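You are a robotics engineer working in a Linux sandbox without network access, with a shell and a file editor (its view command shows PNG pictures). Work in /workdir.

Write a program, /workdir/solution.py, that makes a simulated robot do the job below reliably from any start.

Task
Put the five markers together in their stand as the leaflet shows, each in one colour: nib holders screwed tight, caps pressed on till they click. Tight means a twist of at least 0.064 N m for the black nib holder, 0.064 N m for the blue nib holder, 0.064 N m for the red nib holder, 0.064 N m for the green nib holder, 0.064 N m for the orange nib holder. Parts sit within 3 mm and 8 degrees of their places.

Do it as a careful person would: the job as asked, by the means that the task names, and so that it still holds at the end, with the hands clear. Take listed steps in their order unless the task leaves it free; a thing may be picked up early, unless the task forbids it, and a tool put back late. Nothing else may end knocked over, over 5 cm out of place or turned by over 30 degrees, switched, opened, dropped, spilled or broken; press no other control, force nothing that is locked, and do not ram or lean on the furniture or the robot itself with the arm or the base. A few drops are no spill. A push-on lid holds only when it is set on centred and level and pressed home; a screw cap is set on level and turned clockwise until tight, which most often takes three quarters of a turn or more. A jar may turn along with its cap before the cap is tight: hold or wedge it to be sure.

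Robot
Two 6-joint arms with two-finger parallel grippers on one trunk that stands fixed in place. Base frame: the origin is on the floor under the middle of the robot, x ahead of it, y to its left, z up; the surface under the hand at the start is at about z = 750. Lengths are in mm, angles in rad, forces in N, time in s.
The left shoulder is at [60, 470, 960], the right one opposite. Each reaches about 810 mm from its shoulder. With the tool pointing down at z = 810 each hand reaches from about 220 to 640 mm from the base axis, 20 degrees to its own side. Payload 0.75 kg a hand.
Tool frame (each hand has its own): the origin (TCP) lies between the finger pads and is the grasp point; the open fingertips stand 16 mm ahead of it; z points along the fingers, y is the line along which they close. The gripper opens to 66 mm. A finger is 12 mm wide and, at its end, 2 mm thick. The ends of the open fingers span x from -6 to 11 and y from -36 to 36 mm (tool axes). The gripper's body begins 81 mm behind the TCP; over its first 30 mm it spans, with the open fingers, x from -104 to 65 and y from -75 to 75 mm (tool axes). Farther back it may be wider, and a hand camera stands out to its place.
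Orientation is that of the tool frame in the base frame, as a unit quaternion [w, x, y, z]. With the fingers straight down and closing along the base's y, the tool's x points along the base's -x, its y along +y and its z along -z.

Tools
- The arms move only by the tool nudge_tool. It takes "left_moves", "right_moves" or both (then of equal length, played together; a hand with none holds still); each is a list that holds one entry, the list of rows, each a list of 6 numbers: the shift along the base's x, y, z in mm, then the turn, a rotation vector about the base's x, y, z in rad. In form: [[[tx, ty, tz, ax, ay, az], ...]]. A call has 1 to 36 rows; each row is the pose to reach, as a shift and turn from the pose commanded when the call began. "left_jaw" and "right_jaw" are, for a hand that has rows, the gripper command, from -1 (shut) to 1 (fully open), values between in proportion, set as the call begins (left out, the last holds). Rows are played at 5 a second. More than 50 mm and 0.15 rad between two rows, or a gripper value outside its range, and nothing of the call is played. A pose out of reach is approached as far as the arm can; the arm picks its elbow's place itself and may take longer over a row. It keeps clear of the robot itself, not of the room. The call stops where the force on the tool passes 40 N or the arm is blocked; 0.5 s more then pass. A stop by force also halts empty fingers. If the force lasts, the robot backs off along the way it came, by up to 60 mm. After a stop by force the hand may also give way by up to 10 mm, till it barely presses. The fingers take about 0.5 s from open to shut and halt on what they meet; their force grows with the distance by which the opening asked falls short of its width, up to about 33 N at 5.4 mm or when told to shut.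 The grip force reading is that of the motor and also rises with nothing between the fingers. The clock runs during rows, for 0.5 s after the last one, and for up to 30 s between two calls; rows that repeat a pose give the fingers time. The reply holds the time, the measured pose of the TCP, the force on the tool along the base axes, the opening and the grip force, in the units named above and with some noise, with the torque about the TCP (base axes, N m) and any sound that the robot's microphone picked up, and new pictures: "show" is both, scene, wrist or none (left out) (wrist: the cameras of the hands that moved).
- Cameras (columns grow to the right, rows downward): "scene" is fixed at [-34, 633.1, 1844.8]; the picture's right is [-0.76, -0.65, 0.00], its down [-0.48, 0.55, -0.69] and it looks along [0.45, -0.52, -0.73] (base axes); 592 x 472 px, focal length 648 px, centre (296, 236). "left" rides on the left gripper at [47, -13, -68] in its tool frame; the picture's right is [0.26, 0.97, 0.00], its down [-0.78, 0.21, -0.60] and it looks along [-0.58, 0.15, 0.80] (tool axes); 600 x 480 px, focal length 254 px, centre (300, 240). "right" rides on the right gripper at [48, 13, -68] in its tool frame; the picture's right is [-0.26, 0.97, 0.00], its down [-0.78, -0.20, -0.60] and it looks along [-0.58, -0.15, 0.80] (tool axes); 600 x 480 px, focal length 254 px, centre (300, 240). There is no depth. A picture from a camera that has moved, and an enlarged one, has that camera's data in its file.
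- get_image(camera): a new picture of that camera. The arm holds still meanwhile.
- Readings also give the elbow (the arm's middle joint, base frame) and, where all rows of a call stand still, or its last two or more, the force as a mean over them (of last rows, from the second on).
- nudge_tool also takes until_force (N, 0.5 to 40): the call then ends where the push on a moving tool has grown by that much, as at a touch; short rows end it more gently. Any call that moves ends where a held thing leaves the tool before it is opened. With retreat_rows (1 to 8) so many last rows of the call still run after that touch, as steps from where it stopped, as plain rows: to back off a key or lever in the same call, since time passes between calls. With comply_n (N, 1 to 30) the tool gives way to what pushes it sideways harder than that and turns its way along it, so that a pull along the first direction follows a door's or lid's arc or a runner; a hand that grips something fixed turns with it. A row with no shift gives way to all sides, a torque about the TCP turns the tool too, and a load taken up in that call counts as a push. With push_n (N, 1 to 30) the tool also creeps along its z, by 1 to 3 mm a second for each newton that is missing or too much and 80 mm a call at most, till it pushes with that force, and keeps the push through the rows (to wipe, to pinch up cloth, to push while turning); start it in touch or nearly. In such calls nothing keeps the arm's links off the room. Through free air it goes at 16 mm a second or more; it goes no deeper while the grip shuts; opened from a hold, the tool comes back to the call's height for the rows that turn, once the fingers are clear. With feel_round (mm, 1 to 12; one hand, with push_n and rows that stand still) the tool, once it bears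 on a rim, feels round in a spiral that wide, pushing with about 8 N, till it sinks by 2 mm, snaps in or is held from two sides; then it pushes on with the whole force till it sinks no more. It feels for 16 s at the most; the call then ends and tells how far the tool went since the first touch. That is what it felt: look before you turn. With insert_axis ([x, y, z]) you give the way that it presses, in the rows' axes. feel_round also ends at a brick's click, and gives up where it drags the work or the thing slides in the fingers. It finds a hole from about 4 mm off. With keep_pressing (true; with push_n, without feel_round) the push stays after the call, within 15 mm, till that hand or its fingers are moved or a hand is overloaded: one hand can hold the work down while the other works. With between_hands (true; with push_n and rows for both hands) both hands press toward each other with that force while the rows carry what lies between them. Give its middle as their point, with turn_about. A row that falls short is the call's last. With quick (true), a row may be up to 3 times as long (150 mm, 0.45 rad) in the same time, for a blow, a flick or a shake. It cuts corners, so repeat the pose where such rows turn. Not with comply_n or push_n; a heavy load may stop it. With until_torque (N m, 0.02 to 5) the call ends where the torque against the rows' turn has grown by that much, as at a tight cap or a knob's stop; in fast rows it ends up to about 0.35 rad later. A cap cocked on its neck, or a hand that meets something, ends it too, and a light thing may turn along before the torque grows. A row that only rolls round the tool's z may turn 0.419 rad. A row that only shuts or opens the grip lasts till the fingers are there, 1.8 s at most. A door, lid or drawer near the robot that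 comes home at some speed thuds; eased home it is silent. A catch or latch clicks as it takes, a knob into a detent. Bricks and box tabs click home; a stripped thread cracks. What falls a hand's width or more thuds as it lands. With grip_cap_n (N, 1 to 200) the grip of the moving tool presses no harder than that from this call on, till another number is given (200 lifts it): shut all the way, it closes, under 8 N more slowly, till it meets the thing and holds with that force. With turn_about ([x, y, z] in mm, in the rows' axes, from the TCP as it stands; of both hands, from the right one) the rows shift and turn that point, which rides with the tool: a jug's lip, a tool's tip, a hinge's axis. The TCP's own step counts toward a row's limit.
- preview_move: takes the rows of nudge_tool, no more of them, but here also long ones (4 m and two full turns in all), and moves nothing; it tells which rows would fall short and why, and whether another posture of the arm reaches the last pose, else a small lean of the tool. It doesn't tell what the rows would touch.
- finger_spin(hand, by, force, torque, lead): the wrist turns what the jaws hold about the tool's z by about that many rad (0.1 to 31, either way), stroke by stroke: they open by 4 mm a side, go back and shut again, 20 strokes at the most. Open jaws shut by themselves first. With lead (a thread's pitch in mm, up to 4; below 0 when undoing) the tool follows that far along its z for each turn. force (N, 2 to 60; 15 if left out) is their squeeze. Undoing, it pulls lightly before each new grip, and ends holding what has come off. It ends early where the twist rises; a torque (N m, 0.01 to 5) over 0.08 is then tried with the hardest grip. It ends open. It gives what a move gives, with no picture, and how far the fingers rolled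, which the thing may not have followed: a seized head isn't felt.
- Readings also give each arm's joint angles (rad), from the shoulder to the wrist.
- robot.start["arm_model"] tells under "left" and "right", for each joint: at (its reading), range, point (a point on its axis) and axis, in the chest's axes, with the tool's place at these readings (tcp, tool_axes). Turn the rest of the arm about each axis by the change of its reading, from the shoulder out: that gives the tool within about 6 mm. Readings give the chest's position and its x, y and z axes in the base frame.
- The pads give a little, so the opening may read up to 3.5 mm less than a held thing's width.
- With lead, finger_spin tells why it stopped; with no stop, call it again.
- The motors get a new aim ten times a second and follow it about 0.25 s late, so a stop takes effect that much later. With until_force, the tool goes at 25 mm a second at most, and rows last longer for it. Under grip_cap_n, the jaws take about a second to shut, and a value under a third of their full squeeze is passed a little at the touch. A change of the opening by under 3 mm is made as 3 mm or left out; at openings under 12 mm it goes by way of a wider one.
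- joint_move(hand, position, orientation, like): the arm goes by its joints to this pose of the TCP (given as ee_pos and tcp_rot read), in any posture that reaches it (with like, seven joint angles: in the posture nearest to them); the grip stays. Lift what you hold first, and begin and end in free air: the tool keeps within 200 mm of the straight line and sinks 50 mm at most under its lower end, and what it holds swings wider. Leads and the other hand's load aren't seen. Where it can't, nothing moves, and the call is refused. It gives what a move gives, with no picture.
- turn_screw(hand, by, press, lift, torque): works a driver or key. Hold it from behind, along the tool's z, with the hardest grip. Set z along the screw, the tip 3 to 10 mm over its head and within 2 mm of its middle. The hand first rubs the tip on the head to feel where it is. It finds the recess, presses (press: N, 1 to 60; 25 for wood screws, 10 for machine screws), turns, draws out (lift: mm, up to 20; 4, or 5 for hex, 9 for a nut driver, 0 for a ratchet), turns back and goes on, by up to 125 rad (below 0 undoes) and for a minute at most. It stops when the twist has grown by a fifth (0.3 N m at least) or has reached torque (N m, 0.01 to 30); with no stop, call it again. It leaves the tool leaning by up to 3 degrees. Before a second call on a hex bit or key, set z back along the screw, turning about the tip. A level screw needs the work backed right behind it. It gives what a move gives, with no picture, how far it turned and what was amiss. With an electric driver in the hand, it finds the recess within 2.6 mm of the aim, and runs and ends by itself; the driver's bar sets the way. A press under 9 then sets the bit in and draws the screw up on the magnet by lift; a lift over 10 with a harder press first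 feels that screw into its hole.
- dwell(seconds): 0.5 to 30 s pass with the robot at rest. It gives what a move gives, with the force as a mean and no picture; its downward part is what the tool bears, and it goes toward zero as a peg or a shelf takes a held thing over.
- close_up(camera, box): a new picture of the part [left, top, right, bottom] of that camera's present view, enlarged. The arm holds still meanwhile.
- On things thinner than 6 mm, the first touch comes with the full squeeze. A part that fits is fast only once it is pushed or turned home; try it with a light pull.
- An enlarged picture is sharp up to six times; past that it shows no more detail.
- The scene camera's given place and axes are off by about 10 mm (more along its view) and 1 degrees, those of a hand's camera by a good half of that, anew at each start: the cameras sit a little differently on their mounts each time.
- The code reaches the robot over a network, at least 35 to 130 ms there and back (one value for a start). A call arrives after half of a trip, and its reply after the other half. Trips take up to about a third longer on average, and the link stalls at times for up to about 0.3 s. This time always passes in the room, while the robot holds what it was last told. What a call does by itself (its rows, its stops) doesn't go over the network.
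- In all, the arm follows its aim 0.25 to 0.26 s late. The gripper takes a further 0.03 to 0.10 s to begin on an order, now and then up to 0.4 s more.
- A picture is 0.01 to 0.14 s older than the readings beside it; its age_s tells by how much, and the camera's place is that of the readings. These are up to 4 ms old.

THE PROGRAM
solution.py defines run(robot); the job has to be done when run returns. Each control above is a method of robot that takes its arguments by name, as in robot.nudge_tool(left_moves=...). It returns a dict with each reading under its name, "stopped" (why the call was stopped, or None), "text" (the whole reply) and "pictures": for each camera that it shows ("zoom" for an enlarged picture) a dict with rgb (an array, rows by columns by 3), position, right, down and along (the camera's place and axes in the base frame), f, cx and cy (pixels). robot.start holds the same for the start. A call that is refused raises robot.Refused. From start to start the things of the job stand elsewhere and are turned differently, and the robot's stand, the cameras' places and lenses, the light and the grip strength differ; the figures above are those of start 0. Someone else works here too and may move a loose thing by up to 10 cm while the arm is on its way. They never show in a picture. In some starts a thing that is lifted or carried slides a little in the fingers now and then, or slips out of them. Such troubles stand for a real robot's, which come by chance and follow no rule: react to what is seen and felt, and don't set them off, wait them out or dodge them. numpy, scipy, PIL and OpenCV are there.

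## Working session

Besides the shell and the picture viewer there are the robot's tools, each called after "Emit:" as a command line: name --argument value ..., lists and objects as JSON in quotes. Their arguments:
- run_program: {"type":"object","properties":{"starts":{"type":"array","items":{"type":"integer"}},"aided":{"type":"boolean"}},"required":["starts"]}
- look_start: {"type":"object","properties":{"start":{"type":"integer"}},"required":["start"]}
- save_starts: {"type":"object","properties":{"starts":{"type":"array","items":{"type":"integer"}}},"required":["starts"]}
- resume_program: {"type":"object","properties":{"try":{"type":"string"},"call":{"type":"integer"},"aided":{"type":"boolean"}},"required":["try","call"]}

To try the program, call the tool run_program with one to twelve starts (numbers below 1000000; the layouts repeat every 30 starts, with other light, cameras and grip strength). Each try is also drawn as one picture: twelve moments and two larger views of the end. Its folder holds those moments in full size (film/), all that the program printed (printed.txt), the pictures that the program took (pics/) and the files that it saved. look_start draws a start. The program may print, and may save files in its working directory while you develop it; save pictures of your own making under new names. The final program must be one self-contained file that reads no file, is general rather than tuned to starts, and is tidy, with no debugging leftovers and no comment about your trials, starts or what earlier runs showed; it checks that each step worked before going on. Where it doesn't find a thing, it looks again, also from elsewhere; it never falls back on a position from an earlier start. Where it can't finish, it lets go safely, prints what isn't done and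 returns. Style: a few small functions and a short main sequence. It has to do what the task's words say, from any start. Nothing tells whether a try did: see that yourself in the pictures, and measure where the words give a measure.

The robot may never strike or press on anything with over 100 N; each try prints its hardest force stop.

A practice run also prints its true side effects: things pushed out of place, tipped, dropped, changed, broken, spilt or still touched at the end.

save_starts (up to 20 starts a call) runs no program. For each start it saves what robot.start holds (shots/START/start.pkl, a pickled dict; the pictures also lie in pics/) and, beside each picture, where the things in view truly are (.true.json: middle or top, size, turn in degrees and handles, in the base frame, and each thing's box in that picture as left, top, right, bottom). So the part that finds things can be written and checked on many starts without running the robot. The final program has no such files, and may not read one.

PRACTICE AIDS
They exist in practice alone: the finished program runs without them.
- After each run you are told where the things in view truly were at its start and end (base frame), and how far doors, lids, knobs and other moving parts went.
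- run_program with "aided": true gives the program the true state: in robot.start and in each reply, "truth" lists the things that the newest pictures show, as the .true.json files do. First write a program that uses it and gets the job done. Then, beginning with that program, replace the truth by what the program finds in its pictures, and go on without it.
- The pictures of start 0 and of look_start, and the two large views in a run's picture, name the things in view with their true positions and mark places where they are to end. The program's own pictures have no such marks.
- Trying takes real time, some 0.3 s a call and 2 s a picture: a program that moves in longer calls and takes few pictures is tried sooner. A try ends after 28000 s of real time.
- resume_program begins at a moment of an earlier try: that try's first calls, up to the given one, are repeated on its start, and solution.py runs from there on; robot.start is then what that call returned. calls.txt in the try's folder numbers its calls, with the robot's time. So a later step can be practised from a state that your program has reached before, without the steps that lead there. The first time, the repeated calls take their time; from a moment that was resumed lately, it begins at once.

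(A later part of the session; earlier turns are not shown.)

Emit:
run_program --starts '[5,0,11]'

```text
start 5: the program ran to its end; ended at 2429 s after 1398 calls; force stops 0; side effects: none; picture: runs/020_start5/film.png
truly, at the start (base frame, mm): black barrel middle [537.0, 406.0, 794.0], turned 40.0 degrees; black ink cartridge middle [562.0, 260.0, 800.0], turned -90.0 degrees; blue barrel middle [614.0, 340.0, 799.0], turned -90.0 degrees; blue ink cartridge middle [406.0, 260.0, 800.0], turned -90.0 degrees; red barrel middle [406.0, 340.0, 799.0], turned -90.0 degrees; red ink cartridge middle [614.0, 260.0, 800.0], turned -90.0 degrees; green barrel middle [458.0, 340.0, 799.0], turned -90.0 degrees; green ink cartridge middle [510.0, 260.0, 800.0], turned -90.0 degrees; orange barrel middle [682.0, 361.0, 794.0], turned 91.0 degrees; orange ink cartridge middle [458.0, 260.0, 800.0], turned -90.0 degrees; black nib holder middle [714.0, -380.0, 777.0], turned 180.0 degrees; black marker cap middle [614.0, -340.0, 777.0], turned -90.0 degrees; blue nib holder middle [630.0, -254.0, 785.0], turned -134.0 degrees; blue marker cap middle [403.0, -227.0, 777.0], turned -8.0 degrees; red nib holder middle [387.0, -155.0, 777.0], turned 36.0 degrees; red marker cap middle [525.0, -416.0, 769.0], turned -126.0 degrees
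truly, at the end (base frame, mm): black barrel middle [515.0, 116.0, 804.0], turned 90.0 degrees; black ink cartridge middle [515.0, 116.0, 815.0], turned -79.0 degrees; blue barrel middle [515.0, 58.0, 804.0], turned -90.0 degrees; red barrel middle [515.0, 0.0, 804.0], turned 0.0 degrees; red ink cartridge middle [515.0, -1.0, 815.0], turned -80.0 degrees; green barrel middle [515.0, -58.0, 804.0], turned 90.0 degrees; green ink cartridge middle [515.0, -58.0, 815.0], turned -33.0 degrees; orange barrel middle [515.0, -116.0, 804.0], turned -180.0 degrees; orange ink cartridge middle [515.0, -116.0, 815.0], turned -33.0 degrees; black nib holder middle [515.0, 116.0, 868.0], turned -172.0 degrees; black marker cap middle [515.0, 116.0, 884.0], turned 11.0 degrees; blue nib holder middle [515.0, 58.0, 868.0], turned -135.0 degrees; blue marker cap middle [515.0, 58.0, 884.0], turned 83.0 degrees; red nib holder middle [515.0, 0.0, 868.0], turned 117.0 degrees; red marker cap middle [515.0, 0.0, 884.0], turned -166.0 degrees; green nib holder middle [515.0, -58.0, 868.0], turned -138.0 degrees
red cap: it is not where it was; trying again
not done: []

start 0: the program crashed; ended at 45 s after 15 calls; force stops 1, the hardest at 40 N; side effects: none; picture: runs/020_start0/film.png
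truly, at the start (base frame, mm): black barrel middle [690.0, 160.0, 794.0], turned -145.0 degrees; black ink cartridge middle [562.0, 160.0, 800.0], turned -90.0 degrees; blue barrel middle [614.0, 240.0, 799.0], turned -90.0 degrees; blue ink cartridge middle [406.0, 160.0, 800.0], turned -90.0 degrees; red barrel middle [406.0, 240.0, 799.0], turned -90.0 degrees; red ink cartridge middle [614.0, 160.0, 800.0], turned -90.0 degrees; green barrel middle [458.0, 240.0, 799.0], turned -90.0 degrees; green ink cartridge middle [510.0, 160.0, 800.0], turned -90.0 degrees; orange barrel middle [557.0, 328.0, 794.0], turned -123.0 degrees; orange ink cartridge middle [458.0, 160.0, 800.0], turned -90.0 degrees; black nib holder middle [587.0, -277.0, 761.0], turned 3.0 degrees; black marker cap middle [614.0, -440.0, 777.0], turned -90.0 degrees; blue nib holder middle [752.0, -343.0, 777.0], turned -178.0 degrees; red nib holder middle [748.0, -421.0, 777.0], turned -150.0 degrees; red marker cap middle [396.0, -347.0, 777.0], turned 81.0 degrees; green nib holder middle [512.0, -290.0, 777.0], turned 119.0 degrees
truly, at the end (base frame, mm): black barrel middle [690.0, 160.0, 794.0], turned -145.0 degrees; black ink cartridge middle [562.0, 160.0, 800.0], turned -90.0 degrees; blue barrel middle [614.0, 240.0, 799.0], turned -90.0 degrees; blue ink cartridge middle [406.0, 160.0, 800.0], turned -90.0 degrees; red barrel middle [406.0, 240.0, 799.0], turned -90.0 degrees; red ink cartridge middle [614.0, 160.0, 800.0], turned -90.0 degrees; green barrel middle [458.0, 240.0, 799.0], turned -90.0 degrees; green ink cartridge middle [510.0, 160.0, 800.0], turned -90.0 degrees; orange barrel middle [557.0, 328.0, 794.0], turned -123.0 degrees; orange ink cartridge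 middle [458.0, 160.0, 800.0], turned -90.0 degrees; black nib holder middle [587.0, -277.0, 761.0], turned 3.0 degrees; black marker cap middle [614.0, -440.0, 777.0], turned -90.0 degrees; blue nib holder middle [752.0, -343.0, 777.0], turned -178.0 degrees; blue marker cap middle [553.0, -518.0, 769.0], turned 14.0 degrees; red nib holder middle [748.0, -421.0, 777.0], turned -150.0 degrees; red marker cap middle [396.0, -347.0, 777.0], turned 81.0 degrees
Traceback (most recent call last):
  File "solution.py", line 1303, in <lambda>
    h=lambda *a,**k:f(g,*a,**k)
                    ~^^^^^^^^^^
  File "solution.py", line 1383, in _
    g(hook(robot));log('== END t',round(REC.t),'wall',round(time.time()-REC.t0),'cpu',round(time.process_time()))
    ~^^^^^^^^^^^^^
  File "solution.py", line 1268, in run
    parts = survey(bench)
  File "solution.py", line 1303, in <lambda>
    h=lambda *a,**k:f(g,*a,**k)
                    ~^^^^^^^^^^
  File "solution.py", line 1364, in _
    r=g(b);ALL[:]=r;log('sockets',[int(y) for y in b.sockets.values()],'tray',[(x[0][:2,3],np.array(x[1:])) for x in b.boxes[1:]])
  File "solution.py", line 894, in survey
    views += calibrate(bench, arm)
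             ~~~~~~~~~^^^^^^^^^^^^
  File "solution.py", line 827, in calibrate
    bench.go_to_best(arm, options, costs)
    ~~~~~~~~~~~~~~~~^^^^^^^^^^^^^^^^^^^^^
  File "solution.py", line 808, in go_to_best
    arm.travel(path, opening=FULL_OPENING)
    ~~~~~~~~~~^^^^^^^^^^^^^^^^^^^^^^^^^^^^
  File "solution.py", line 1303, in <lambda>
    h=lambda *a,**k:f(g,*a,**k)
                    ~^^^^^^^^^^
  File "solution.py", line 1344, in _
    t=a.tool;o=a.opening;g(a,path,**k)
                         ~^^^^^^^^^^^^
  File "solution.py", line 191, in travel
    self.command(aims + [aims[-1], aims[-1] - way * FRICTION_LAG] * rest, **options)
    ~~~~~~~~~~~~^^^^^^^^^^^^^^^^^^^^^^^^^^^^^^^^^^^^^^^^^^^^^^^^^^^^^^^^^^^^^^^^^^^^
  File "solution.py", line 183, in command
    raise Trouble(self.reply["stopped"])
<run_path>.Trouble: stopped in row 17 (left hand): the force on the tool passed its limit at 40 N (the readings are from after the stop); the commanded pose is now the measured one

start 11: the program ran to its end; ended at 4584 s after 2518 calls; force stops 0; side effects: none; picture: runs/020_start11/film.png
truly, at the start (base frame, mm): black barrel middle [753.0, 319.0, 794.0], turned -2.0 degrees; black ink cartridge middle [562.0, 260.0, 800.0], turned -90.0 degrees; blue barrel middle [614.0, 340.0, 799.0], turned -90.0 degrees; blue ink cartridge middle [406.0, 260.0, 800.0], turned -90.0 degrees; red barrel middle [406.0, 340.0, 799.0], turned -90.0 degrees; red ink cartridge middle [614.0, 260.0, 800.0], turned -90.0 degrees; green barrel middle [458.0, 340.0, 799.0], turned -90.0 degrees; green ink cartridge middle [510.0, 260.0, 800.0], turned -90.0 degrees; orange barrel middle [693.0, 278.0, 794.0], turned -99.0 degrees; orange ink cartridge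 middle [458.0, 260.0, 800.0], turned -90.0 degrees; black nib holder middle [415.0, -92.0, 777.0], turned -115.0 degrees; black marker cap middle [624.0, -336.0, 777.0], turned -91.0 degrees; blue nib holder middle [487.0, -182.0, 761.0], turned -4.0 degrees; blue marker cap middle [425.0, -174.0, 769.0], turned -163.0 degrees; red nib holder middle [663.0, -147.0, 759.0], turned 15.0 degrees; red marker cap middle [575.0, -256.0, 777.0], turned 145.0 degrees
truly, at the end (base frame, mm): black barrel middle [503.0, 131.0, 804.0], turned 1.0 degrees; blue barrel middle [504.0, 73.0, 804.0], turned 1.0 degrees; red barrel middle [505.0, 15.0, 804.0], turned -89.0 degrees; red ink cartridge middle [505.0, 15.0, 815.0], turned -31.0 degrees; green barrel middle [506.0, -43.0, 804.0], turned 91.0 degrees; orange barrel middle [508.0, -101.0, 804.0], turned 1.0 degrees; black nib holder middle [503.0, 131.0, 868.0], turned -144.0 degrees; black marker cap middle [503.0, 131.0, 884.0], turned 55.0 degrees; blue nib holder middle [504.0, 73.0, 872.0], turned -55.0 degrees; blue marker cap middle [425.0, -174.0, 769.0], turned -163.0 degrees; red nib holder middle [328.0, 288.0, 761.0], turned 31.0 degrees; red marker cap middle [575.0, -256.0, 777.0], turned 145.0 degrees; green nib holder middle [506.0, -43.0, 868.0], turned 177.0 degrees; green marker cap middle [506.0, -43.0, 884.0], turned -122.0 degrees; orange nib holder middle [508.0, -101.0, 868.0], turned -155.0 degrees; orange marker cap middle [508.0, -101.0, 884.0], turned 101.0 degrees
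blue barrel: it did not go in; trying again
blue barrel: it did not go in; trying again
blue barrel: it did not go in; trying again
orange cartridge: it is not where it was; trying again
blue nib holder: stopped in row 17 (left hand): the held thing left the tool; the commanded pose is now the measured one; trying again
blue nib holder: it is not where it was; trying again
blue nib holder: it was not found
red nib holder: it is not where it was; trying again
red nib holder: its place is not where it was; trying again
red nib holder: its place is not where it was; trying again
red nib holder: its place is not where it was; trying again
red nib holder: its place is not where it was; trying again
red nib holder: its place is not where it was; trying again
red nib holder: its place is not where it was; trying again
red nib holder: its place is not where it was; trying again
red nib holder: its place is not where it was; trying again
red nib holder: its place is not where it was; trying again
red nib holder: its place is not where it was; trying again
green nib holder: its place is not where it was; trying again
black cap: the fingers missed it; trying again
not done: [blue nib holder, red nib holder, blue cap, red cap]
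```

```bash
cd /workdir && ./lg 020_start5 | cut -c1-170 | head -150
```

```text
[102] cand black barrel 8s 0.52 [22.7 406.2 0.7]
[102] cand blue barrel 1s 0.68 [99.7 339.9 5.3]
[102] cand red barrel 1s 0.66 [-109.3 340.7 5. ]
[102] cand green barrel 1s 0.67 [-57.1 340.6 5.1]
[102] cand orange barrel 1s 0.72 [167.4 360.7 0.2]
[102] cand black cartridge 0s 0.77 [47. 259.4 4.4]
[102] cand blue cartridge 0s 0.76 [-108.7 260.4 4.3]
[102] cand red cartridge 0s 0.77 [99.6 259.8 4.6]
[102] cand green cartridge 0s 0.75 [-4.8 259.5 4.3]
[102] cand orange cartridge 0s 0.74 [-56.8 260.4 4.3]
[102] cand black nib holder 3s 0.60 [198.2 -380.8 -1.2]
[102] cand blue nib holder 0s 0.61 [114.5 -254.8 7.5]
[102] cand red nib holder 0s 0.73 [-128.3 -156.2 -1.1]
[102] cand green nib holder 0s 0.64 [37.7 -188.2 -0.5]
[102] cand orange nib holder 0s 0.76 [-106.1 -50.9 -1. ]
[102] cand black cap 0s 0.70 [98.2 -340.7 6.9]
[102] cand blue cap 0s 0.75 [-112.9 -227. 7.2]
[102] cand red cap 0s 0.72 [8.7 -416.3 -0.9]
[102] cand green cap 0s 0.77 [-110.5 -341.1 6.4]
[102] cand orange cap 0s 0.82 [109. -123.5 -0.8]
[102] cand black barrel 8s 0.52 [22.7 406.2 0.7]
[112] #1 sighting 0.75 like 0.56 [0.1 0.4 -0.9 -0. -0.1 0.6]
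[112] sockets [116, 58, 0, -58, -116] tray [(array([-4.8, 300. ]), array([129.5, 75.7, 25. ]))]
[112] == black barrel t 282 wall 238 cpu 32
[112] grasp left tilt 25 q [-0. 0.7 1.6 -0.6 0.6 1.3] cost [0.7] [22.8 406.6 -0.3]
[115] #2 sighting 0.81 like 0.37 [0.5 -0.6 -0.5 0.1 0.1 0.5]
[118] #3 sighting 0.78 like 0.43 [-0.1 0.4 0.3 0.1 0.1 0.1]
[124] lower 5 [-1.6 0.7 -2.7] [0.3 1.1 0.3] 
[126] stop final [0. 116. 10.] q [-0.8 0.9 1.1 0.4 0.8 -1. ] cost [0.8] open 20.9
[132] #4 fit_mouth 0.81 [0. -0. 0. -0. -0. -0.3] [0.3 -0.1 -0.5] [-0.2 0.6 -0.5]
[132] #5 fit_load 0.65 like 0.56 [-0. 0.8 0.5 0.3 -0.4 0.9]
[137] lower 4 [-1.5 1.7 -0.9] [0.5 0.7 0.4] 
[139] lower 2 [-0.5 0.4 -1. ] [0.5 0.7 0.5] 
[143] lower 4 [-0. -0.2 0.6] [0.7 0.7 0.8] 
[146] == blue barrel t 327 wall 284 cpu 33
[146] grasp left tilt 25 q [-0.3 0.8 1.3 0.2 0.6 -0.4] cost [0.7] [99.7 339.9 5.3]
[149] #6 sighting 0.78 like 0.67 [-0.1 0.7 -0.7 -0.1 0.2 0.1]
[152] #7 sighting 0.74 like 0.68 [0.2 -0. 0.2 -0. -0. 0.2]
[157] lower 4 [-1.4 0.8 -1.3] [0. 0.5 0. ] 
[159] stop final [0. 58. 10.] q [-0.8 1.1 0.8 0.4 1. -1. ] cost [1.1] open 20.8
[165] #8 fit_mouth 0.61 [0. -0. 0. -0. -0. -0.1] [0.3 -0. -0.4] [-0.1 0.3 -0.1]
[165] #9 fit_load 0.70 like 0.75 [-1. 0.8 -1.1 -0. -0.4 0.5]
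[169] lower 3 [-1. 3.4 0.1] [0.7 0.6 0.6] 
[171] lower 2 [-0.4 0.6 -0.8] [0.8 0.5 0.6] 
[176] lower 5 [0.4 -0.5 0.3] [0.6 0.2 0.6] 
[179] == red barrel t 365 wall 320 cpu 34
[179] grasp left tilt 47 q [0. 0.6 1.9 -1.1 1. 2.4] cost [1.4] [-109.3 340.7 5. ]
[182] #10 sighting 0.84 like 0.69 [-1. -0.8 -1. 0.2 -0.1 -0.9]
[185] #11 sighting 0.81 like 0.72 [0.6 -0.7 -0.1 -0.3 -0.3 0.2]
[190] lower 4 [-0.6 0.7 0.5] [0.1 1.3 0.5] 
[192] stop final [0. 0. 10.] q [-1. 1.2 0.8 0.9 0.9 -1.5] cost [1.3] open 21.2
[199] #12 fit_mouth 0.64 [0. -0. 0. -0.1 -0.1 -0.2] [-0.1 0.3 -0.4] [0. -0.1 0.6]
[199] #13 fit_load 0.72 like 0.74 [-1.7 0.5 0.6 -0.2 -0. 1.6]
[203] lower 3 [0.7 3.9 -0.5] [0.9 0.7 0.5] 
[205] lower 2 [-0.4 0.4 -0.4] [1.1 0.5 0.3] 
[209] lower 4 [-0. 0.1 1. ] [1. 0.5 0.7] 
[212] == green barrel t 414 wall 368 cpu 36
[212] grasp left tilt 33 q [-0.1 0.6 1.7 -0.7 0.9 2. ] cost [0.6] [-57.1 340.6 5.1]
[215] #14 sighting 0.83 like 0.68 [0.9 -0.5 -1.1 -0. -0. 1. ]
[218] #15 sighting 0.72 like 0.71 [0.3 -0. 0.2 -0.1 -0.2 -0.1]
[224] lower 5 [-0.9 -0.8 0.3] [-0.1 0.5 -0. ] 
[226] stop RELAY [-187.8 2.4 0. ] q [-1.3 0.9 1.2 0.7 0.9 -1.7] cost [0.5] open 21.1
[232] #16 fit_load 0.78 like 0.63 [0.1 -0.6 0.9 0.1 -0.4 1.5]
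[236] lower 3 [-0.7 4.9 -0.6] [1.5 0.6 0.4] 
[239] grasp right tilt 33 q [1.2 0.9 1.2 -0.7 0.9 1.6] cost [0.5] [-187.8 2.4 0. ]
[243] #17 sighting 0.82 like 0.63 [0.7 4.5 -1.1 0.1 0.1 0.2]
[246] #18 sighting 0.74 like 0.73 [-0.3 -0.4 0.2 -0.2 0.2 -1.6]
[251] lower 4 [-0.6 -0.5 -0.2] [-0.8 0.1 0.1] 
[253] stop final [0. -58. 10.] q [0.6 1.1 0.8 0.6 1. -1.3] cost [0.8] open 21.1
[259] #19 fit_mouth 0.64 [0. 0. 0. 0. -0. -0.1] [0.4 0.3 0.1] [0.3 -0.1 -0.5]
[259] #20 fit_load 0.65 like 0.67 [0.6 -0.1 0.7 0.1 0.3 -0.4]
[263] lower 3 [-4.2 -0.3 -0.4] [-0.6 0.9 0.4] 
[265] lower 2 [-0.2 -0.2 0.1] [-0.5 0.8 0.2] 
[270] lower 5 [-0. 0.6 -1.8] [-0.3 0.7 0.3] 
[273] == orange barrel t 504 wall 452 cpu 39
[273] grasp left tilt 25 q [-0.2 1.1 0.9 0.2 0.8 -0.4] cost [0.7] [167.4 360.7 0.2]
[276] #21 sighting 0.75 like 0.64 [0.1 0.3 -0.4 -0.2 0.3 -1.9]
[279] #22 sighting 0.69 like 0.73 [0. 0.1 0.1 -0. 0. 0.1]
[284] lower 4 [-0.9 1. -1.5] [0.3 1.1 0.3] 
[286] stop RELAY [-187.8 2.4 0. ] q [-1.2 0.9 1.2 0.5 1. -1.5] cost [0.5] open 20.8
[292] #23 fit_load 0.73 like 0.71 [0.4 1.6 0.5 0.4 -0.6 2. ]
[297] lower 4 [-0.5 4. -1. ] [1. 0.4 0.5] 
[300] grasp right tilt 33 q [1.2 0.9 1.2 -0.7 0.9 1.6] cost [0.5] [-187.8 2.4 0. ]
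[304] #24 sighting 0.77 like 0.66 [0.2 2.7 -1. -0.1 0.1 -1.7]
[307] #25 sighting 0.70 like 0.73 [-0.2 0.2 -0.1 0.1 0.3 -0.2]
[313] lower 5 [-0.9 -1.1 -2.1] [-0.6 0.3 0.1] 
[315] stop final [0. -116. 10.] q [0.5 1. 1. 0.6 0.9 -1.4] cost [0.8] open 20.9
[321] #26 fit_mouth 0.57 [-0. 0. 0. 0. 0. -0.2] [0.1 0.6 0.2] [0.4 0.1 -0.3]
[321] #27 fit_load 0.64 like 0.72 [1. 0.5 1.1 0.1 0.2 -0.2]
[325] lower 3 [-4.2 0.3 1. ] [-0.5 1. 0.4] 
[327] lower 2 [-0.6 -0.1 0.6] [-0.4 0.9 0.3] 
[332] lower 5 [-0.1 0.9 -0.3] [-0.3 1.1 0.1] 
[335] == black cartridge t 595 wall 541 cpu 41
[335] grasp left tilt 33 q [-0.2 0.9 1.1 -0.7 1.1 1.7] cost [0.8] [47. 259.4 4.4]
[338] #28 sighting 0.92 like 0.45 [0.6 0.7 0.2 0. -0.1 -0. ]
[341] #29 sighting 0.90 like 0.57 [0.1 -0.2 0.1 -0.1 -0. -0. ]
[347] lower 5 [-0.2 -0. -0.3] [0.3 -0. -0.1] 
[349] stop final [0. 116. 38.] q [-0.5 0.9 1.1 -0.6 1. 1.4] cost [0.5] open 10.0
[355] #30 fit_mouth 0.73 like 0.73 [0.3 0.2 -0. 0.4 -0.2 0.3] [-0.3 0.6 1.4] [-1.4 -0.1 1.1]
[355] #31 fit_load 0.79 like 0.71 [-0.2 0.8 0.8 -0.4 -0.6 -0. ]
[360] lower 4 [-0.2 -0.6 0.3] [0.2 0.3 0.4] 
[362] lower 2 [-0.1 -0.8 -0.2] [0.2 0.2 0.3] 
[368] lower 6 [-0.5 -0.6 1. ] [-0. 0.2 0.1] 
[371] == blue cartridge t 644 wall 587 cpu 42
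[371] grasp left tilt 33 q [-0.8 0.6 1.8 0.8 0.9 -2. ] cost [0.6] [-108.7 260.4 4.3]
[374] #32 sighting 0.90 like 0.50 [-0.6 0.2 -0.1 0.1 0.1 0. ]
[377] #33 sighting 0.92 like 0.63 [0.2 0.2 0.2 0.1 -0.1 -0. ]
[383] lower 5 [-0.4 1.1 -0.4] [0.7 0.5 -0.2] 
[385] stop final [0. 58. 38.] q [-0.9 1. 0.9 0.6 1. -1.1] cost [0.7] open 10.0
[391] #34 fit_mouth 0.76 like 0.73 [0.2 0.5 -0. 0.4 -0. -0.7] [-1. -0.4 1.8] [-0.4 -1.2 0.3]
[391] #35 fit_load 0.79 like 0.84 [-0.2 1.9 0.4 1. -0.4 -0. ]
[395] lower 3 [-0.8 0.3 -0.3] [0.7 0.5 0.1] 
[398] lower 3 [1.2 -2.3 0.4] [0.3 0.2 0. ] 
[405] lower 7 [-0.3 0.2 0.1] [0.3 0.2 0. ] 
[408] == red cartridge t 695 wall 636 cpu 44
[408] grasp left tilt 33 q [-0.3 0.9 1.2 -0.6 0.6 1. ] cost [0.6] [99.6 259.8 4.6]
[411] #36 sighting 0.92 like 0.68 [-0.5 0.6 0.1 0. -0. 0. ]
[414] #37 sighting 0.91 like 0.75 [0.2 -0.2 0.1 -0.1 -0.1 -0. ]
[420] lower 5 [-0.2 0.1 0.6] [-0.2 0.1 0.6] 
[422] stop final [0. 0. 38.] q [-0.8 1. 0.9 -0.1 0.7 0.1] cost [0.8] open 10.0
[428] #38 fit_mouth 0.80 like 0.78 [0.2 0.4 -0. 0.4 0. 0. ] [-0.7 0.2 1.4] [-1.4 -1.5 1.6]
[428] #39 fit_load 0.83 like 0.88 [-1. 0.5 0.6 0.2 -0.2 -0. ]
[434] lower 5 [0.2 -0. 0.3] [0.2 0.1 0.4] 
[436] lower 2 [-0.3 0.5 -1.1] [0.3 0.1 0.5] 
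[443] lower 7 [-0.6 -0.6 -0.4] [0.3 0.2 0.4] 
[446] == green cartridge t 743 wall 683 cpu 46
[446] grasp left tilt 47 q [-0.1 0.9 1.3 -0.9 1.2 2.1] cost [0.9] [-4.8 259.5 4.3]
[449] #40 sighting 0.96 like 0.53 [-1.5 1.2 0.3 -0.1 0.1 -0. ]
[452] #41 sighting 0.95 like 0.69 [0.3 -0.3 0.1 -0.3 -0.1 -0. ]
[457] lower 4 [-1.2 0. -0.3] [0.1 1.1 0.1] 
[459] stop final [0. -58. 38.] q [-0.9 1.1 0.9 -0. 0.4 0. ] cost [1.3] open 10.3
[465] #42 fit_mouth 0.69 like 0.74 [0.3 0.2 -0. 0.1 -0.2 2.1] [-0. -0.1 0.1] [-0.9 -1.2 1.8]
[465] #43 fit_load 0.86 like 0.85 [-0.8 0.7 0.5 0. -0.5 -0. ]
[470] lower 4 [-0.6 0.7 -0.6] [0.5 0.7 0.3] 
[473] lower 3 [0.2 -0.6 -1.5] [0.2 0.4 0.3] 
[480] lower 7 [-0.6 0.5 -1.8] [0.1 0.3 0.4] 
[483] == orange cartridge t 787 wall 725 cpu 47
[483] grasp left tilt 33 q [-0.3 0.7 1.6 -0.7 1. 1.9] cost [0.5] [-56.8 260.4 4.3]
[486] #44 sighting 0.89 like 0.69 [-1.3 0.6 -0.3 -0. -0.1 -0. ]
[489] #45 sighting 0.84 like 0.76 [0.1 -0.2 0.3 -0.2 0. -0. ]
[495] lower 5 [0.1 0.2 0.5] [-0.1 0.1 0.1] 
[497] stop RELAY [-187.8 2.4 0. ] q [-0.9 0.8 1.3 -0.7 0.8 1.5] cost [0.5] open 10.2
[504] #46 fit_load 0.17 like 0.00 [0. 0.1 -1.1 -0. -0.4 -0. ]
[504] #47 fit_load 0.17 like 0.00 [-0. -0.1 -1.7 -0.8 0.1 0. ]
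[504] #48 fit_load 0.23 like 0.60 [-0.1 1.7 -1.4 2.4 -1.4 -0.1]
[504] #49 fit_load 0.13 like 0.00 [-0.1 -0.3 -1.4 -1.1 0.3 0. ]
[504] #50 fit_load 0.40 like 0.53 [-0.3 1. -1.1 1.2 1.3 0.4]
[504] #51 fit_load 0.00 like 0.00 [0. -0. 0. 0. -0. 0.]
[504] #52 fit_load 0.00 like 0.00 [-0. 0. -0. 0. 0. 0.]
[504] #53 fit_load 0.00 like 0.00 [0. 0. 0. -0. 0. 0.]
```

View /workdir/runs/020_start5/film.png

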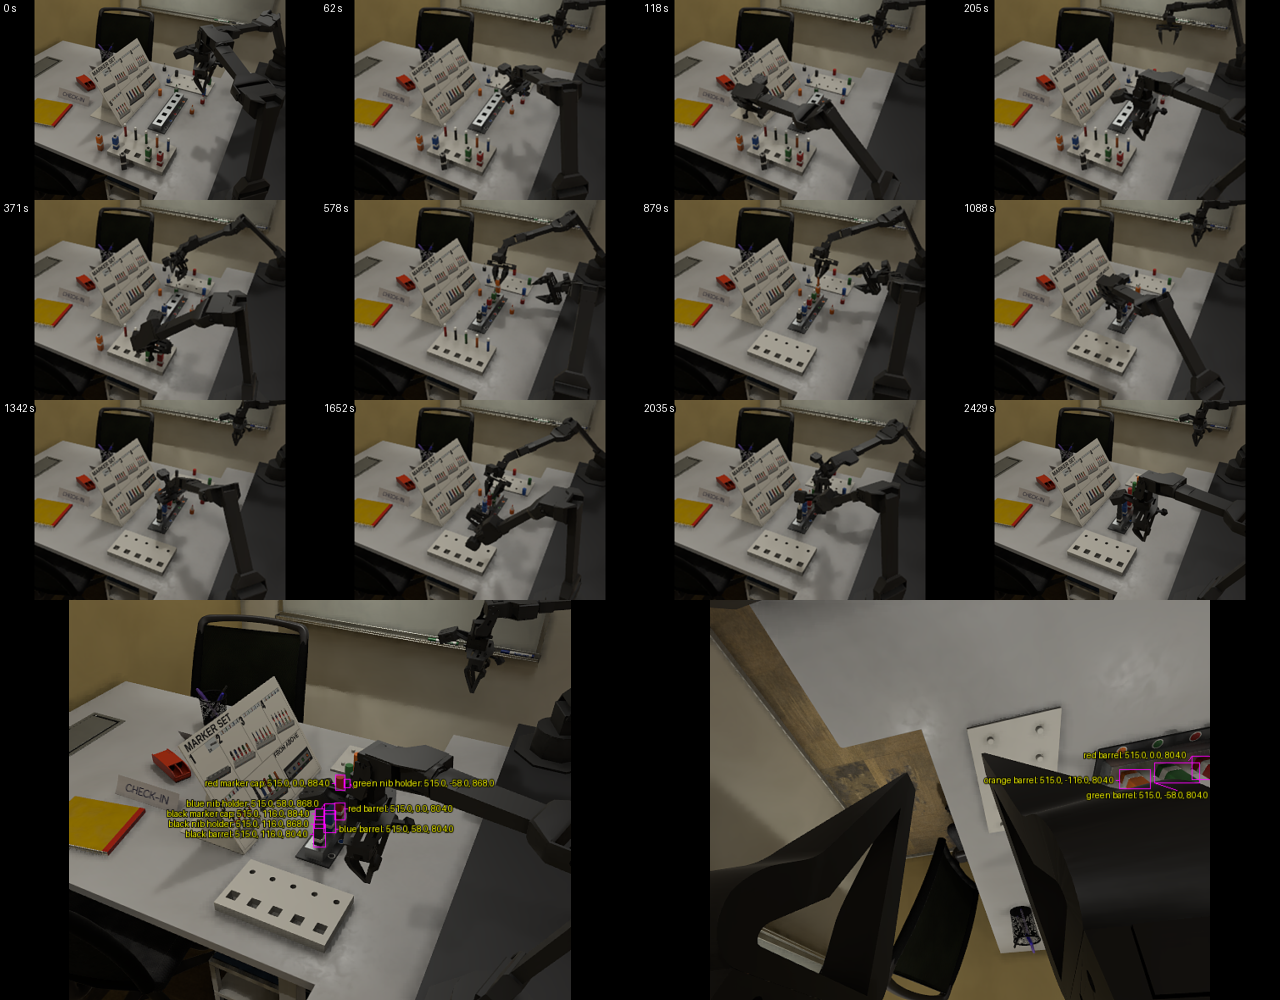

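```bash
cd /workdir && ./lg 020_start5 | cut -c1-150 | sed -n '151,400p' | awk '/turn/{c++; if(c>22 && $0 !~ /TWIST/) next} {print}' | grep -v 'sighting 0\.[6-9]' | head -150
```

```text
[504] #54 fit_load 0.00 like 0.00 [0. -0. 0. 0. -0. 0.]
[504] #55 fit_load 0.57 like 0.57 [-0.5 -0.1 -0. 0.3 0.4 0. ]
[510] lower 5 [1. 0.7 -0.3] [0.4 0.4 0.4] 
[513] grasp right tilt 33 q [1.2 0.8 1.3 -0.7 0.8 1.5] cost [0.5] [-187.8 2.4 0. ]
[528] lower 6 [0.2 -0.1 -0.5] [-0.3 0.1 0.7] 
[530] stop final [0. -116. 38.] q [0.5 0.9 1.1 0.6 0.9 -1.2] cost [0.6] open 10.1
[536] #58 fit_mouth 0.72 like 0.81 [0.3 -0.1 -0. -0.1 -0. 0.8] [0.1 -0.7 1.8] [-2.5 1. 2.1]
[536] #59 fit_load 0.88 like 0.88 [1.1 1. 1.6 0.6 -0.4 -0. ]
[542] lower 5 [0.1 0.8 0.9] [-0.1 0.3 0.4] 
[544] lower 2 [-0.5 -0.6 -0.4] [-0.2 0.4 0.3] 
[551] lower 7 [-0.3 -1. -1.4] [-0.4 0.4 0. ] 
[554] == black nib holder t 889 wall 813 cpu 51
[554] grasp right tilt 33 q [0.1 1.2 0.8 0. 0.6 -0.1] cost [1.2] [198.2 -380.8 -1.2]
[566] lower 5 [0.2 -0.2 0.2] [-0. 0.4 0. ] 
[568] stop RELAY [-187.8 2.4 0. ] q [1.2 1. 1.3 -0.8 0.7 1.6] cost [1.] open 21.4
[575] #62 fit_load 0.76 like 0.48 [-1.7 -0.6 -1.2 -0.1 0.9 -0. ]
[580] lower 4 [-0.5 0.4 0.5] [-0.4 0.2 -0.2] 
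[583] grasp left tilt 33 q [-0.9 0.9 1.3 -0.8 0.7 1.6] cost [1.] [-187.8 2.4 0. ]
[595] lower 4 [-1.8 -0.4 0.7] [0.5 0.7 -0.5] 
[597] stop final [0. 116. 96.] q [-0.5 0.9 1.1 -0.6 1. 1.4] cost [0.6] open 21.8
[603] #65 fit_mouth 0.65 like 0.58 [0.4 -0.1 -0. 0. -0.3 0.8] [-0.2 0.5 0.8] [-0.9 0.4 0.5]
[603] #66 fit_load 0.75 like 0.51 [-1.1 0.1 1.4 0.7 -0.5 -0. ]
[607] lower 3 [-0.7 0.1 0.7] [0.6 1.1 -0.1] 
[611] lower 4 [0.8 0.2 -1.6] [0.3 0.5 0.2] 
[614] lower 3 [0.2 0.8 -1.6] [0.2 0.2 0.3] 
[617] stroke left tilt 25 deg 127.5 cost 0.9
[629] lower 4 [-0.6 0.5 0.9] [0.6 0.8 -0.1] 
[631] turn [-1.2 0.5 4.4] [0.1 1.6 3.1] -127 22.0 21.7 
[635] turn [-1.1 1.8 2. ] [1.1 1.2 1.2] -128 22.2 22.2 
[639] turn [0.9 -0.6 2.7] [1.8 0.3 1.3] -128 22.3 22.4 
[643] turn [-0.2 -0.5 0.3] [2. 1.8 -0.2] -127 22.2 22.3 
[647] turn [0.1 0.7 -0.1] [1.3 1.6 0.2] -128 21.4 21.0 
[651] turn [0.1 -1.1 2. ] [2.1 0.1 1.4] -128 21.1 20.9 
[655] turn [-0. 0.4 -0.2] [1. 0.5 -1. ] -128 21.7 21.6 
[659] turn [0.6 -0.5 0.1] [1.4 1.3 -0.1] -128 22.0 22.0 
[663] turn [-0.1 -0.4 1.2] [2.3 0.2 -0.7] -84 22.3 21.0 TWIST -0.11
[667] turn [-2.3 0.1 -2.7] [-10.1 -11.6 -1.1] -129 22.1 13.8 
[671] turn [2.1 -0.6 1.6] [0.3 0.8 3.4] -6 21.6 22.0 TWIST 0.04
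[675] turn [0.5 -0.8 -3.5] [-0.6 2.5 -3. ] -40 21.9 21.0 TWIST -0.04
[678] #69 thread_gap 0.26 like 0.40 [0. -0.2 0. -0.3 -0. -0.2] [-0. -0.1 -0.2]
[678] #70 thread_gap 0.92 like 0.51 [0. -0.1 -0.7 0.3 -0.1 0. ]
[678] gap -0.66
[680] == blue nib holder t 1150 wall 1114 cpu 56
[680] grasp right tilt 47 q [0.2 1.1 1.2 1.2 0.5 -1.7] cost [1.3] [114.5 -254.8 7.5]
[692] lower 5 [-0.5 1.1 0.6] [0. 0.3 0.2] 
[694] stop final [0. 58. 96.] q [0.8 1.1 0.8 0.1 0.4 -0.1] cost [1.4] open 21.8
[701] #73 fit_mouth 0.58 like 0.80 [0. -0.3 -0. -0.3 -0. 0. ] [-0.6 -0.2 1. ] [0.4 0.4 1.2]
[701] #74 fit_load 0.73 like 0.71 [-1.4 0.6 0.7 0.4 -0.1 0. ]
[707] lower 5 [0.9 -1.4 -2.7] [-0.2 0.4 -0.3] 
[708] lower 1 [1.2 -1.3 -0.4] [-0.3 0.4 -0.3] 
[710] lower 2 [0.2 -0. 1. ] [-0.1 0.3 -0.3] 
[713] stroke left tilt 33 deg 45.0 cost 1.6
[725] lower 4 [-1.1 1.2 0.9] [0.5 0.5 0. ] 
[727] turn [-2. 1.6 1.8] [-0.1 3.2 1.6] -45 21.8 21.4 
[731] turn [-1.3 0.9 5. ] [1.6 0.4 4. ] -45 21.2 21.2 
[735] turn [0.6 -0.9 1.8] [1.6 0.3 1. ] -45 21.2 21.1 
[739] turn [0.6 -1.4 0.3] [0.2 1.4 -0.1] -45 21.1 20.9 
[743] turn [0.3 0.6 0.4] [1.6 0.9 -0. ] -45 20.9 20.9 
[747] turn [-0.2 -0.2 0.2] [1. 1.4 -0.4] -45 20.9 20.9 
[751] turn [0.6 -0.4 2.8] [1.2 0.5 2.1] -46 20.8 20.8 
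[755] turn [-0.3 -0.4 -0.4] [1.2 1. -0.7] -45 20.9 20.9 
[759] turn [1. -0.2 3.3] [1.6 -0. 3.1] -45 20.8 20.8 
[763] turn [-0. -0.4 1.5] [1.4 -0. 1. ] -45 20.8 20.8 
[819] turn [-0.1 -0.6 0.3] [0.9 1.1 -0.2] -42 20.8 20.9 TWIST -0.15
[823] turn [-0. 0. -3.2] [1.6 1.6 -2.2] -43 21.4 20.9 TWIST -0.18
[826] #77 thread_gap 0.29 like 0.28 [-0. 0. -0. 0. 0. -0.8] [0.2 -0.4 0.3]
[826] #78 thread_gap 0.86 like 0.70 [0. -0. -0.1 0. 0. 0. ]
[826] gap -0.1
[828] == red nib holder t 1436 wall 1421 cpu 61
[828] grasp right tilt 33 q [1. 0.9 1.5 -0.8 0.9 2. ] cost [1.] [-128.3 -156.2 -1.1]
[840] lower 5 [-0.7 0.2 0.6] [-0.4 -0.1 0.1] 
[842] stop final [0. 0. 96.] q [0.8 1. 0.8 0.1 0.7 -0.1] cost [1.1] open 20.7
[849] #81 fit_mouth 0.63 like 0.81 [-0.1 -0.2 -0. -0.1 -0. 0.9] [0.3 0.2 0.7] [0.8 0.4 0.9]
[849] #82 fit_load 0.82 like 0.67 [0.1 0.8 1.5 0.2 1. -0. ]
[854] lower 4 [-0.5 0.2 -0.2] [-0.5 0.1 0.2] 
[856] lower 2 [-0.9 0.4 0.2] [-0.6 0.1 0.3] 
[858] lower 2 [0. 0.8 1. ] [-0.5 -0.1 0.5] 
[861] stroke right tilt 40 deg 60.0 cost 1.2
[874] lower 6 [1.1 -0.4 -1.7] [-0. -0.1 -0.3] 
[948] turn [-0.3 0.1 0.2] [-1.1 1.3 0.5] -25 21.7 20.8 TWIST 0.02
[952] turn [0.4 0.3 -0.9] [-0.2 0.4 -0.8] -29 22.3 20.6 TWIST -0.07
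[955] #85 thread_gap 0.36 like 0.41 [0. -0.1 0. -0.1 -0. 2.3] [0.2 0.1 0.5]
[955] #86 thread_gap 0.88 like 0.54 [-0. 0. -0. -0. 0.1 -0. ]
[955] gap -0.05
[957] == green nib holder t 1678 wall 1663 cpu 64
[957] grasp right tilt 33 q [0.4 1. 1.2 0.7 0.7 -1.4] cost [1.] [37.7 -188.2 -0.5]
[970] lower 6 [-0.2 -0.1 -0.2] [-0. -0.1 -0.2] 
[972] stop final [0. -58. 96.] q [0.6 0.9 1. 0.4 0.8 -0.9] cost [0.8] open 21.2
[978] #89 fit_mouth 0.59 like 0.74 [-0.1 -0.2 -0. -0.1 0. 0.9] [0.7 0.1 0.7] [0.2 0.4 0.7]
[978] #90 fit_load 0.80 like 0.71 [0.7 -0.1 0.9 -0. 0.6 -0. ]
[982] lower 3 [-0.4 -2.7 -1.6] [-0.6 0.8 -0.3] 
[983] lower 1 [0.3 -1.9 0.2] [-0.6 0.8 -0.5] 
[986] lower 3 [1.2 1.4 0.6] [-0.4 0.9 -0.6] 
[989] stroke right tilt 33 deg 90.0 cost 1.1
[1001] lower 5 [0.5 0.2 0.6] [0.2 0.2 -0.4] 
[1051] turn [1.2 -0.4 1.2] [-1.3 1.6 1.6] -38 22.2 21.4 TWIST 0.01
[1055] turn [0.2 -0.4 -0.9] [-0.3 -0.1 1.7] -6 22.3 22.2 TWIST 0.02
[1058] #93 thread_gap 0.27 like 0.35 [-0. 0. 0. 0.1 0. -1.5] [0.7 0.1 0.3]
[1058] #94 thread_gap 0.80 like 0.72 [0. 0. -0.5 -0. -0.1 -0. ]
[1058] gap -0.45
[1060] == orange nib holder t 1882 wall 1909 cpu 67
[1060] grasp right tilt 33 q [1. 1. 1.3 -0.8 0.7 1.6] cost [1.] [-106.1 -50.9 -1. ]
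[1074] lower 7 [0.8 1.9 -0.4] [0.6 -0.3 0.3] 
[1076] stop final [0. -116. 96.] q [0.5 0.8 1.2 0.6 0.7 -1. ] cost [0.6] open 20.6
[1082] #97 fit_mouth 0.72 like 0.83 [0. 0.1 -0. 0.2 -0.1 0. ] [0.6 0.3 -0.1] [-0.1 0.3 0.4]
[1082] #98 fit_load 0.86 like 0.72 [-0.5 0.2 0.5 0.5 -0.4 -0. ]
[1088] lower 5 [-0.7 1. -1. ] [-0.3 0. 0.7] 
[1090] lower 2 [-0. 0.6 -0.1] [-0.2 0.2 0.6] 
[1092] lower 2 [0.1 -0.1 0.9] [-0.1 0.2 0.5] 
[1095] stroke right tilt 33 deg 127.5 cost 1.2
[1107] lower 5 [-0.7 0.3 -1.4] [-0.2 0.3 -0.2] 
[1141] turn [-0.1 0.3 -0.3] [-0.6 1. -0. ] -60 22.2 22.3 TWIST -0.10
[1145] turn [-0.2 -0.3 -0.6] [-1. -2.4 1.3] -20 21.4 22.0 TWIST -0.04
[1148] #101 thread_gap 0.24 like 0.43 [0. -0. 0. -0. -0. 0.4] [0.8 0. 0.1]
[1148] #102 thread_gap 0.79 like 0.69 [-0. -0.1 -0.9 -0.1 -0. -0. ]
[1148] gap -0.86
[1150] == black cap t 2075 wall 2149 cpu 69
[1150] grasp right tilt 33 q [0.4 1. 1.2 -0.7 0.7 1.4] cost [0.7] [98.2 -340.7 6.9]
[1162] lower 5 [-1.2 -1.2 0.9] [-0.1 -0.1 -0.3] 
[1164] stop RELAY [-187.8 2.4 0. ] q [0.9 1. 1.3 0.8 0.8 -1.6] cost [0.8] open 18.9
[1172] #105 fit_load 1.00 like 0.65 [1. 0.6 0.3 0.4 -0.1 -0. ]
[1176] lower 3 [-1.9 -1.8 0.3] [-1.1 0.7 0.1] 
[1179] grasp left tilt 25 q [-1.2 0.9 1.3 0.5 0.8 -1.4] cost [0.8] [-187.8 2.4 0. ]
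[1191] lower 4 [-0.8 1.2 -1.1] [1.1 0.5 -0.1] 
[1193] stop final [0. 116. 118.] q [-0.6 0.8 1.2 -0.1 0.8 0.3] cost [0.6] open 19.1
[1199] #108 fit_mouth 0.83 like 0.62 [0.1 -0. -0. -0. -0.2 0. ] [0.6 -0. 0.6] [-1.2 0.3 0.6]
[1199] #109 fit_load 1.00 like 0.76 [1.7 1.3 0.6 -0.1 -0.2 0. ]
[1205] lower 5 [-0.6 -0.6 0.4] [0.3 -0.1 -0.3] 
[1207] lower 2 [-0.4 0.2 -0.2] [0.3 -0.1 -0.3] 
[1211] lower 4 [1. 0.6 -0.3] [0.2 -0. -0.1] 
[1214] heard snap
[1214] press 2 [0.7 -1.8 -1.4 -0.7 -0.6 -0.6] [4.9 -4. 11.2] True
[1216] == blue cap t 2175 wall 2264 cpu 74
[1216] grasp right tilt 54 q [1. 1. 1.3 -0.8 1.4 2.4] cost [1.3] [-112.9 -227. 7.2]
[1228] lower 5 [-0.3 -0.6 0.3] [-0.4 0.3 -0.2] 
[1230] stop final [0. 58. 118.] q [0.9 1.1 0.8 -0.8 0.5 1. ] cost [1.4] open 19.7
[1237] #112 fit_mouth 0.82 like 0.74 [-0. -0.2 -0. -0.2 0.2 -0. ] [-0.8 0.4 0.8] [0.3 0.5 0.8]
[1237] #113 fit_load 0.94 like 0.84 [-0.6 1.2 0.3 -0.1 0. 0. ]
[1241] lower 3 [-0.4 -0.1 0.9] [-0.7 0.3 0.1] 
[1244] lower 3 [-0.9 0.7 -0.5] [-0.4 0.2 0.3] 
[1248] lower 4 [-0.5 0.1 -2.1] [-0.6 0.4 0.5] 
[1253] heard snap
[1253] press 4 [1.4 1.3 -1.1 1. -1.2 -0.1] [1.7 4. 12.3] True
[1255] == red cap t 2228 wall 2326 cpu 76
[1255] grasp right tilt 40 q [0.4 0.8 1.6 -1.1 0.8 2.1] cost [0.9] [8.7 -416.3 -0.9]
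[1258] #114 sighting 0.05 like 0.00 [1. -0.2 0.4 -0. 0. 0. ]
[1258] ! TROUBLE red cap it is not where it was
[1261] ! search red cap
[1274] cand red cap 0s 0.78 [35.4 -402.7 -1.6]
[1283] #116 sighting 0.53 like 0.94 [-0.1 -0.4 -0.2 0. 0.6 -0. ]
```

```bash
cd /workdir && ./lg 020_start11 | cut -c1-150 > tmp/l.txt; wc -l tmp/l.txt; grep -n '==\|!' tmp/l.txt | cut -c1-110; sed -n '1,75p' tmp/l.txt | grep -v 'cand.* 0\.[6-9][0-9] \['
```

```text
584 tmp/l.txt
27:[104] ! missing [black barrel, red nib holder]
28:[104] == black barrel t 257 wall 228 cpu 39
29:[104] ! search black barrel
53:[287] ! found [236.9 320.9 -1.8]
64:[322] == blue barrel t 696 wall 592 cpu 75
73:[354] lower 6 [4.1 -1.6 2.5] [0.2 -1. 0.1] ! BLOCKED [8.6 -9.7 10.7]
74:[354] ! TROUBLE blue barrel it did not go in
79:[371] lower 5 [3.2 1.7 2.7] [1.4 -0.2 -0.2] ! BLOCKED [-8.6 12.1 11.8]
80:[371] ! TROUBLE blue barrel it did not go in
85:[393] lower 7 [4.4 -1.7 1.5] [-0.2 -0.6 -0.1] ! BLOCKED [7.5 -8.8 9.9]
86:[393] ! TROUBLE blue barrel it did not go in
93:[418] == red barrel t 802 wall 699 cpu 78
104:[454] == green barrel t 851 wall 748 cpu 80
122:[522] == orange barrel t 939 wall 823 cpu 82
140:[584] == black cartridge t 1029 wall 903 cpu 85
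151:[622] == blue cartridge t 1079 wall 953 cpu 87
162:[659] == red cartridge t 1128 wall 1009 cpu 88
173:[697] == green cartridge t 1171 wall 1049 cpu 89
184:[734] == orange cartridge t 1218 wall 1097 cpu 91
203:[766] ! TROUBLE orange cartridge it is not where it was
204:[769] ! search orange cartridge
208:[791] ! found [-194.4 -11.9 5.9] axis[0.3 1. -0. ]
219:[826] == black nib holder t 1370 wall 1221 cpu 97
247:[918] == blue nib holder t 1559 wall 1422 cpu 100
268:[993] ! STOPPED stopped in row 17 (left hand): the held thing left the tool; the commanded pose is now the
269:[993] ! TROUBLE blue nib holder stopped in row 17 (left hand): the held thing left the tool; the commanded
272:[1000] ! TROUBLE blue nib holder it is not where it was
273:[1002] ! search blue nib holder
368:[1632] ! FAILED blue nib holder
369:[1632] == red nib holder t 2969 wall 2668 cpu 162
370:[1632] ! search red nib holder
404:[1839] ! found [150.8 -172.6 17.2] axis[-0.1 1. -0.3]
414:[1870] ! TROUBLE red nib holder it is not where it was
415:[1873] ! search red nib holder
419:[1894] ! found [-194.1 -12.4 11.7] axis[0. 1. -0.]
426:[1920] ! TROUBLE red nib holder its place is not where it was
429:[1939] ! TROUBLE red nib holder its place is not where it was
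432:[1957] ! TROUBLE red nib holder its place is not where it was
435:[1975] ! TROUBLE red nib holder its place is not where it was
438:[1994] ! TROUBLE red nib holder its place is not where it was
441:[2013] ! TROUBLE red nib holder its place is not where it was
444:[2031] ! TROUBLE red nib holder its place is not where it was
447:[2050] ! TROUBLE red nib holder its place is not where it was
450:[2069] ! TROUBLE red nib holder its place is not where it was
453:[2088] ! TROUBLE red nib holder its place is not where it was
454:[2093] ! FAILED red nib holder
455:[2093] == green nib holder t 3844 wall 3593 cpu 222
463:[2121] ! TROUBLE green nib holder its place is not where it was
470:[2148] ! search green nib holder
472:[2158] ! found [-7.8 -42.1 95.7]
498:[2245] == orange nib holder t 4134 wall 3958 cpu 227
528:[2341] == black cap t 4339 wall 4236 cpu 230
539:[2382] lower 4 [-210.3 34.1 97. ] [78.8 -35.5 -71.8] ! BLOCKED [1.2 6.6 7.6]
540:[2383] ! TROUBLE black cap the fingers missed it
541:[2386] ! search black cap
545:[2407] ! found [-190.1 0.2 0.2]
558:[2443] == green cap t 4490 wall 4399 cpu 236
571:[2480] == orange cap t 4535 wall 4448 cpu 237
584:[2518] == END t 4584 wall 4504 cpu 238
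[101] cand black barrel 8s
[101] cand red nib holder 3s 0.53 [152.1 -172.1 15.7] axis[-0.1 1. -0.2]
[101] cand black barrel 7s
[104] #1 sighting 0.66 like 0.79 [-0. -0.5 0.7 -0.7 0. -0.4]
[104] #2 sighting 0.52 like 0.55 [-0.5 -1. -1.7 -7.1 0.4 1.5]
[104] cand red nib holder 3s 0.53 [152.1 -172.1 15.7] axis[-0.1 1. -0.2]
[104] sockets [116, 58, 0, -58, -116] tray [(array([-6.1, 300.5]), array([129.7, 75.6, 25. ]))]
[104] ! missing [black barrel, red nib holder]
[104] == black barrel t 257 wall 228 cpu 39
[104] ! search black barrel
[117] cand black barrel 4s 0.39 [342. 449. -0.2]
[126] #3 sighting 0.02 like -0.02 [1.1 -0.1 1.5 -0.1 0.2 3.9]
[136] #4 sighting 0.08 like 0.00 [-0.2 -1.5 1. 0.1 -0.1 1.2]
[149] cand black barrel 3s 0.35 [293.6 343.5 37.6] axis[0.8 0.6 0. ]
[158] #5 sighting 0.01 like -0.00 [0.2 1.5 -2.1 2.1 -3. -2.9]
[158] #6 sighting 0.00 like 0.00 [-0. 0. 0. 0. 0. 0.]
[180] #7 sighting 0.06 like 0.01 [-2.3 -0.4 0.1 2.4 1.5 2.7]
[180] #8 sighting 0.07 like -0.01 [-0.2 0.3 3.7 -2.4 3.7 2.9]
[193] cand black barrel 4s 0.35 [119.9 -347.1 -0.1]
[202] #9 sighting 0.10 like 0.05 [-0.3 -0.5 0.5 -0.1 0.2 -5.5]
[215] cand black barrel 4s 0.37 [130.7 389.8 18. ] axis[0.9 -0.5 0. ]
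[224] #10 sighting 0.07 like -0.01 [-3.4 -6.3 2.1 2.5 -0.2 5.4]
[224] #11 sighting 0.03 like -0.01 [0.8 2.2 -0.1 -1.4 0.4 2.9]
[233] #12 sighting 0.00 like -0.00 [0. 0. 0. -0. -0. 0.]
[233] #13 sighting 0.01 like -0.00 [-0.2 1.4 -0.2 0.4 0.1 0.8]
[246] cand black barrel 4s 0.48 [132.3 -377.6 16.9] axis[0.5 -0.9 0. ]
[256] #14 sighting 0.05 like -0.00 [0.5 -0.4 -1.2 -2.2 1.3 0.2]
[256] #15 sighting 0.03 like 0.00 [-1.5 -1.2 2.3 -3.5 1.2 -2.2]
[265] #16 sighting 0.06 like -0.01 [-0.6 2. 2.4 -1.4 5.5 -1.5]
[265] #17 sighting 0.05 like -0.02 [-0.2 1.4 1.7 -2.3 -0.8 1.6]
[278] cand black barrel 4s 0.45 [237.3 321.3 -0.9]
[287] #18 sighting 0.76 like 0.59 [-0.4 -0.5 -0.9 -0.1 -0.1 -15.2]
[287] ! found [236.9 320.9 -1.8]
[287] grasp left tilt 40 q [-0.3 1.3 0.6 0.2 0.6 -0.4] cost [3.6] [236.9 320.9 -1.8]
[290] #19 sighting 0.76 like 0.61 [0.3 0.5 0. 0. -0.1 0.4]
[293] #20 sighting 0.74 like 0.54 [-0. 0. -0. 0. 0.1 0.2]
[298] lower 4 [0.5 0.5 0.5] [0.3 0.4 0.2] 
[300] stop final [0. 116. 10.] q [-0.8 0.9 1.3 0.9 0.7 -1.5] cost [0.8] open 21.2
[306] #21 fit_mouth 0.82 [0. 0. 0. 0. -0. -0.1] [0.6 -0.6 -0.3] [-0.4 -0.6 -1.3]
[306] #22 fit_load 0.75 like 0.62 [-0.4 0.3 1.2 0.4 -0.3 1.4]
[310] lower 3 [-1.3 2.2 0.7] [0.8 0.7 0.2] 
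[314] lower 4 [1. -0.7 -2.7] [0.8 0.4 0.3] 
[319] lower 5 [1.1 -1. 0.8] [-0. -0.2 0.5] 
[322] == blue barrel t 696 wall 592 cpu 75
[322] grasp left tilt 33 q [-0. 1.1 0.9 -0.6 1.2 1.7] cost [0.8] [98.6 340.4 4.3]
[325] #23 sighting 0.75 like 0.66 [-0.3 -0.1 -1.4 -0. 0.1 -1.2]
[328] #24 sighting 0.69 like 0.72 [0.3 -0.1 0.1 0. -0.2 0.9]
[335] lower 6 [-0. 0.1 -1. ] [-0.1 -0.1 -0.1] 
[337] stop final [0. 58. 10.] q [-0.9 1. 1. 0.6 0.9 -1.2] cost [1.] open 21.2
[343] #25 fit_mouth 0.69 [0. 0. 0. 0. -0. 0.] [0.3 -0.3 -0.3] [-0.5 -0.4 -1.2]
[343] #26 fit_load 0.67 like 0.61 [-0.4 0.1 0.3 -0.1 0.3 1.1]
[348] lower 4 [0.3 1.2 0.7] [0.9 0.6 0.2] 
[354] lower 6 [4.1 -1.6 2.5] [0.2 -1. 0.1] ! BLOCKED [8.6 -9.7 10.7]
[354] ! TROUBLE blue barrel it did not go in
[358] stop final [0. 58. 10.] q [-0.9 1. 1. 0.6 0.8 -1.2] cost [1.] open 21.2
```

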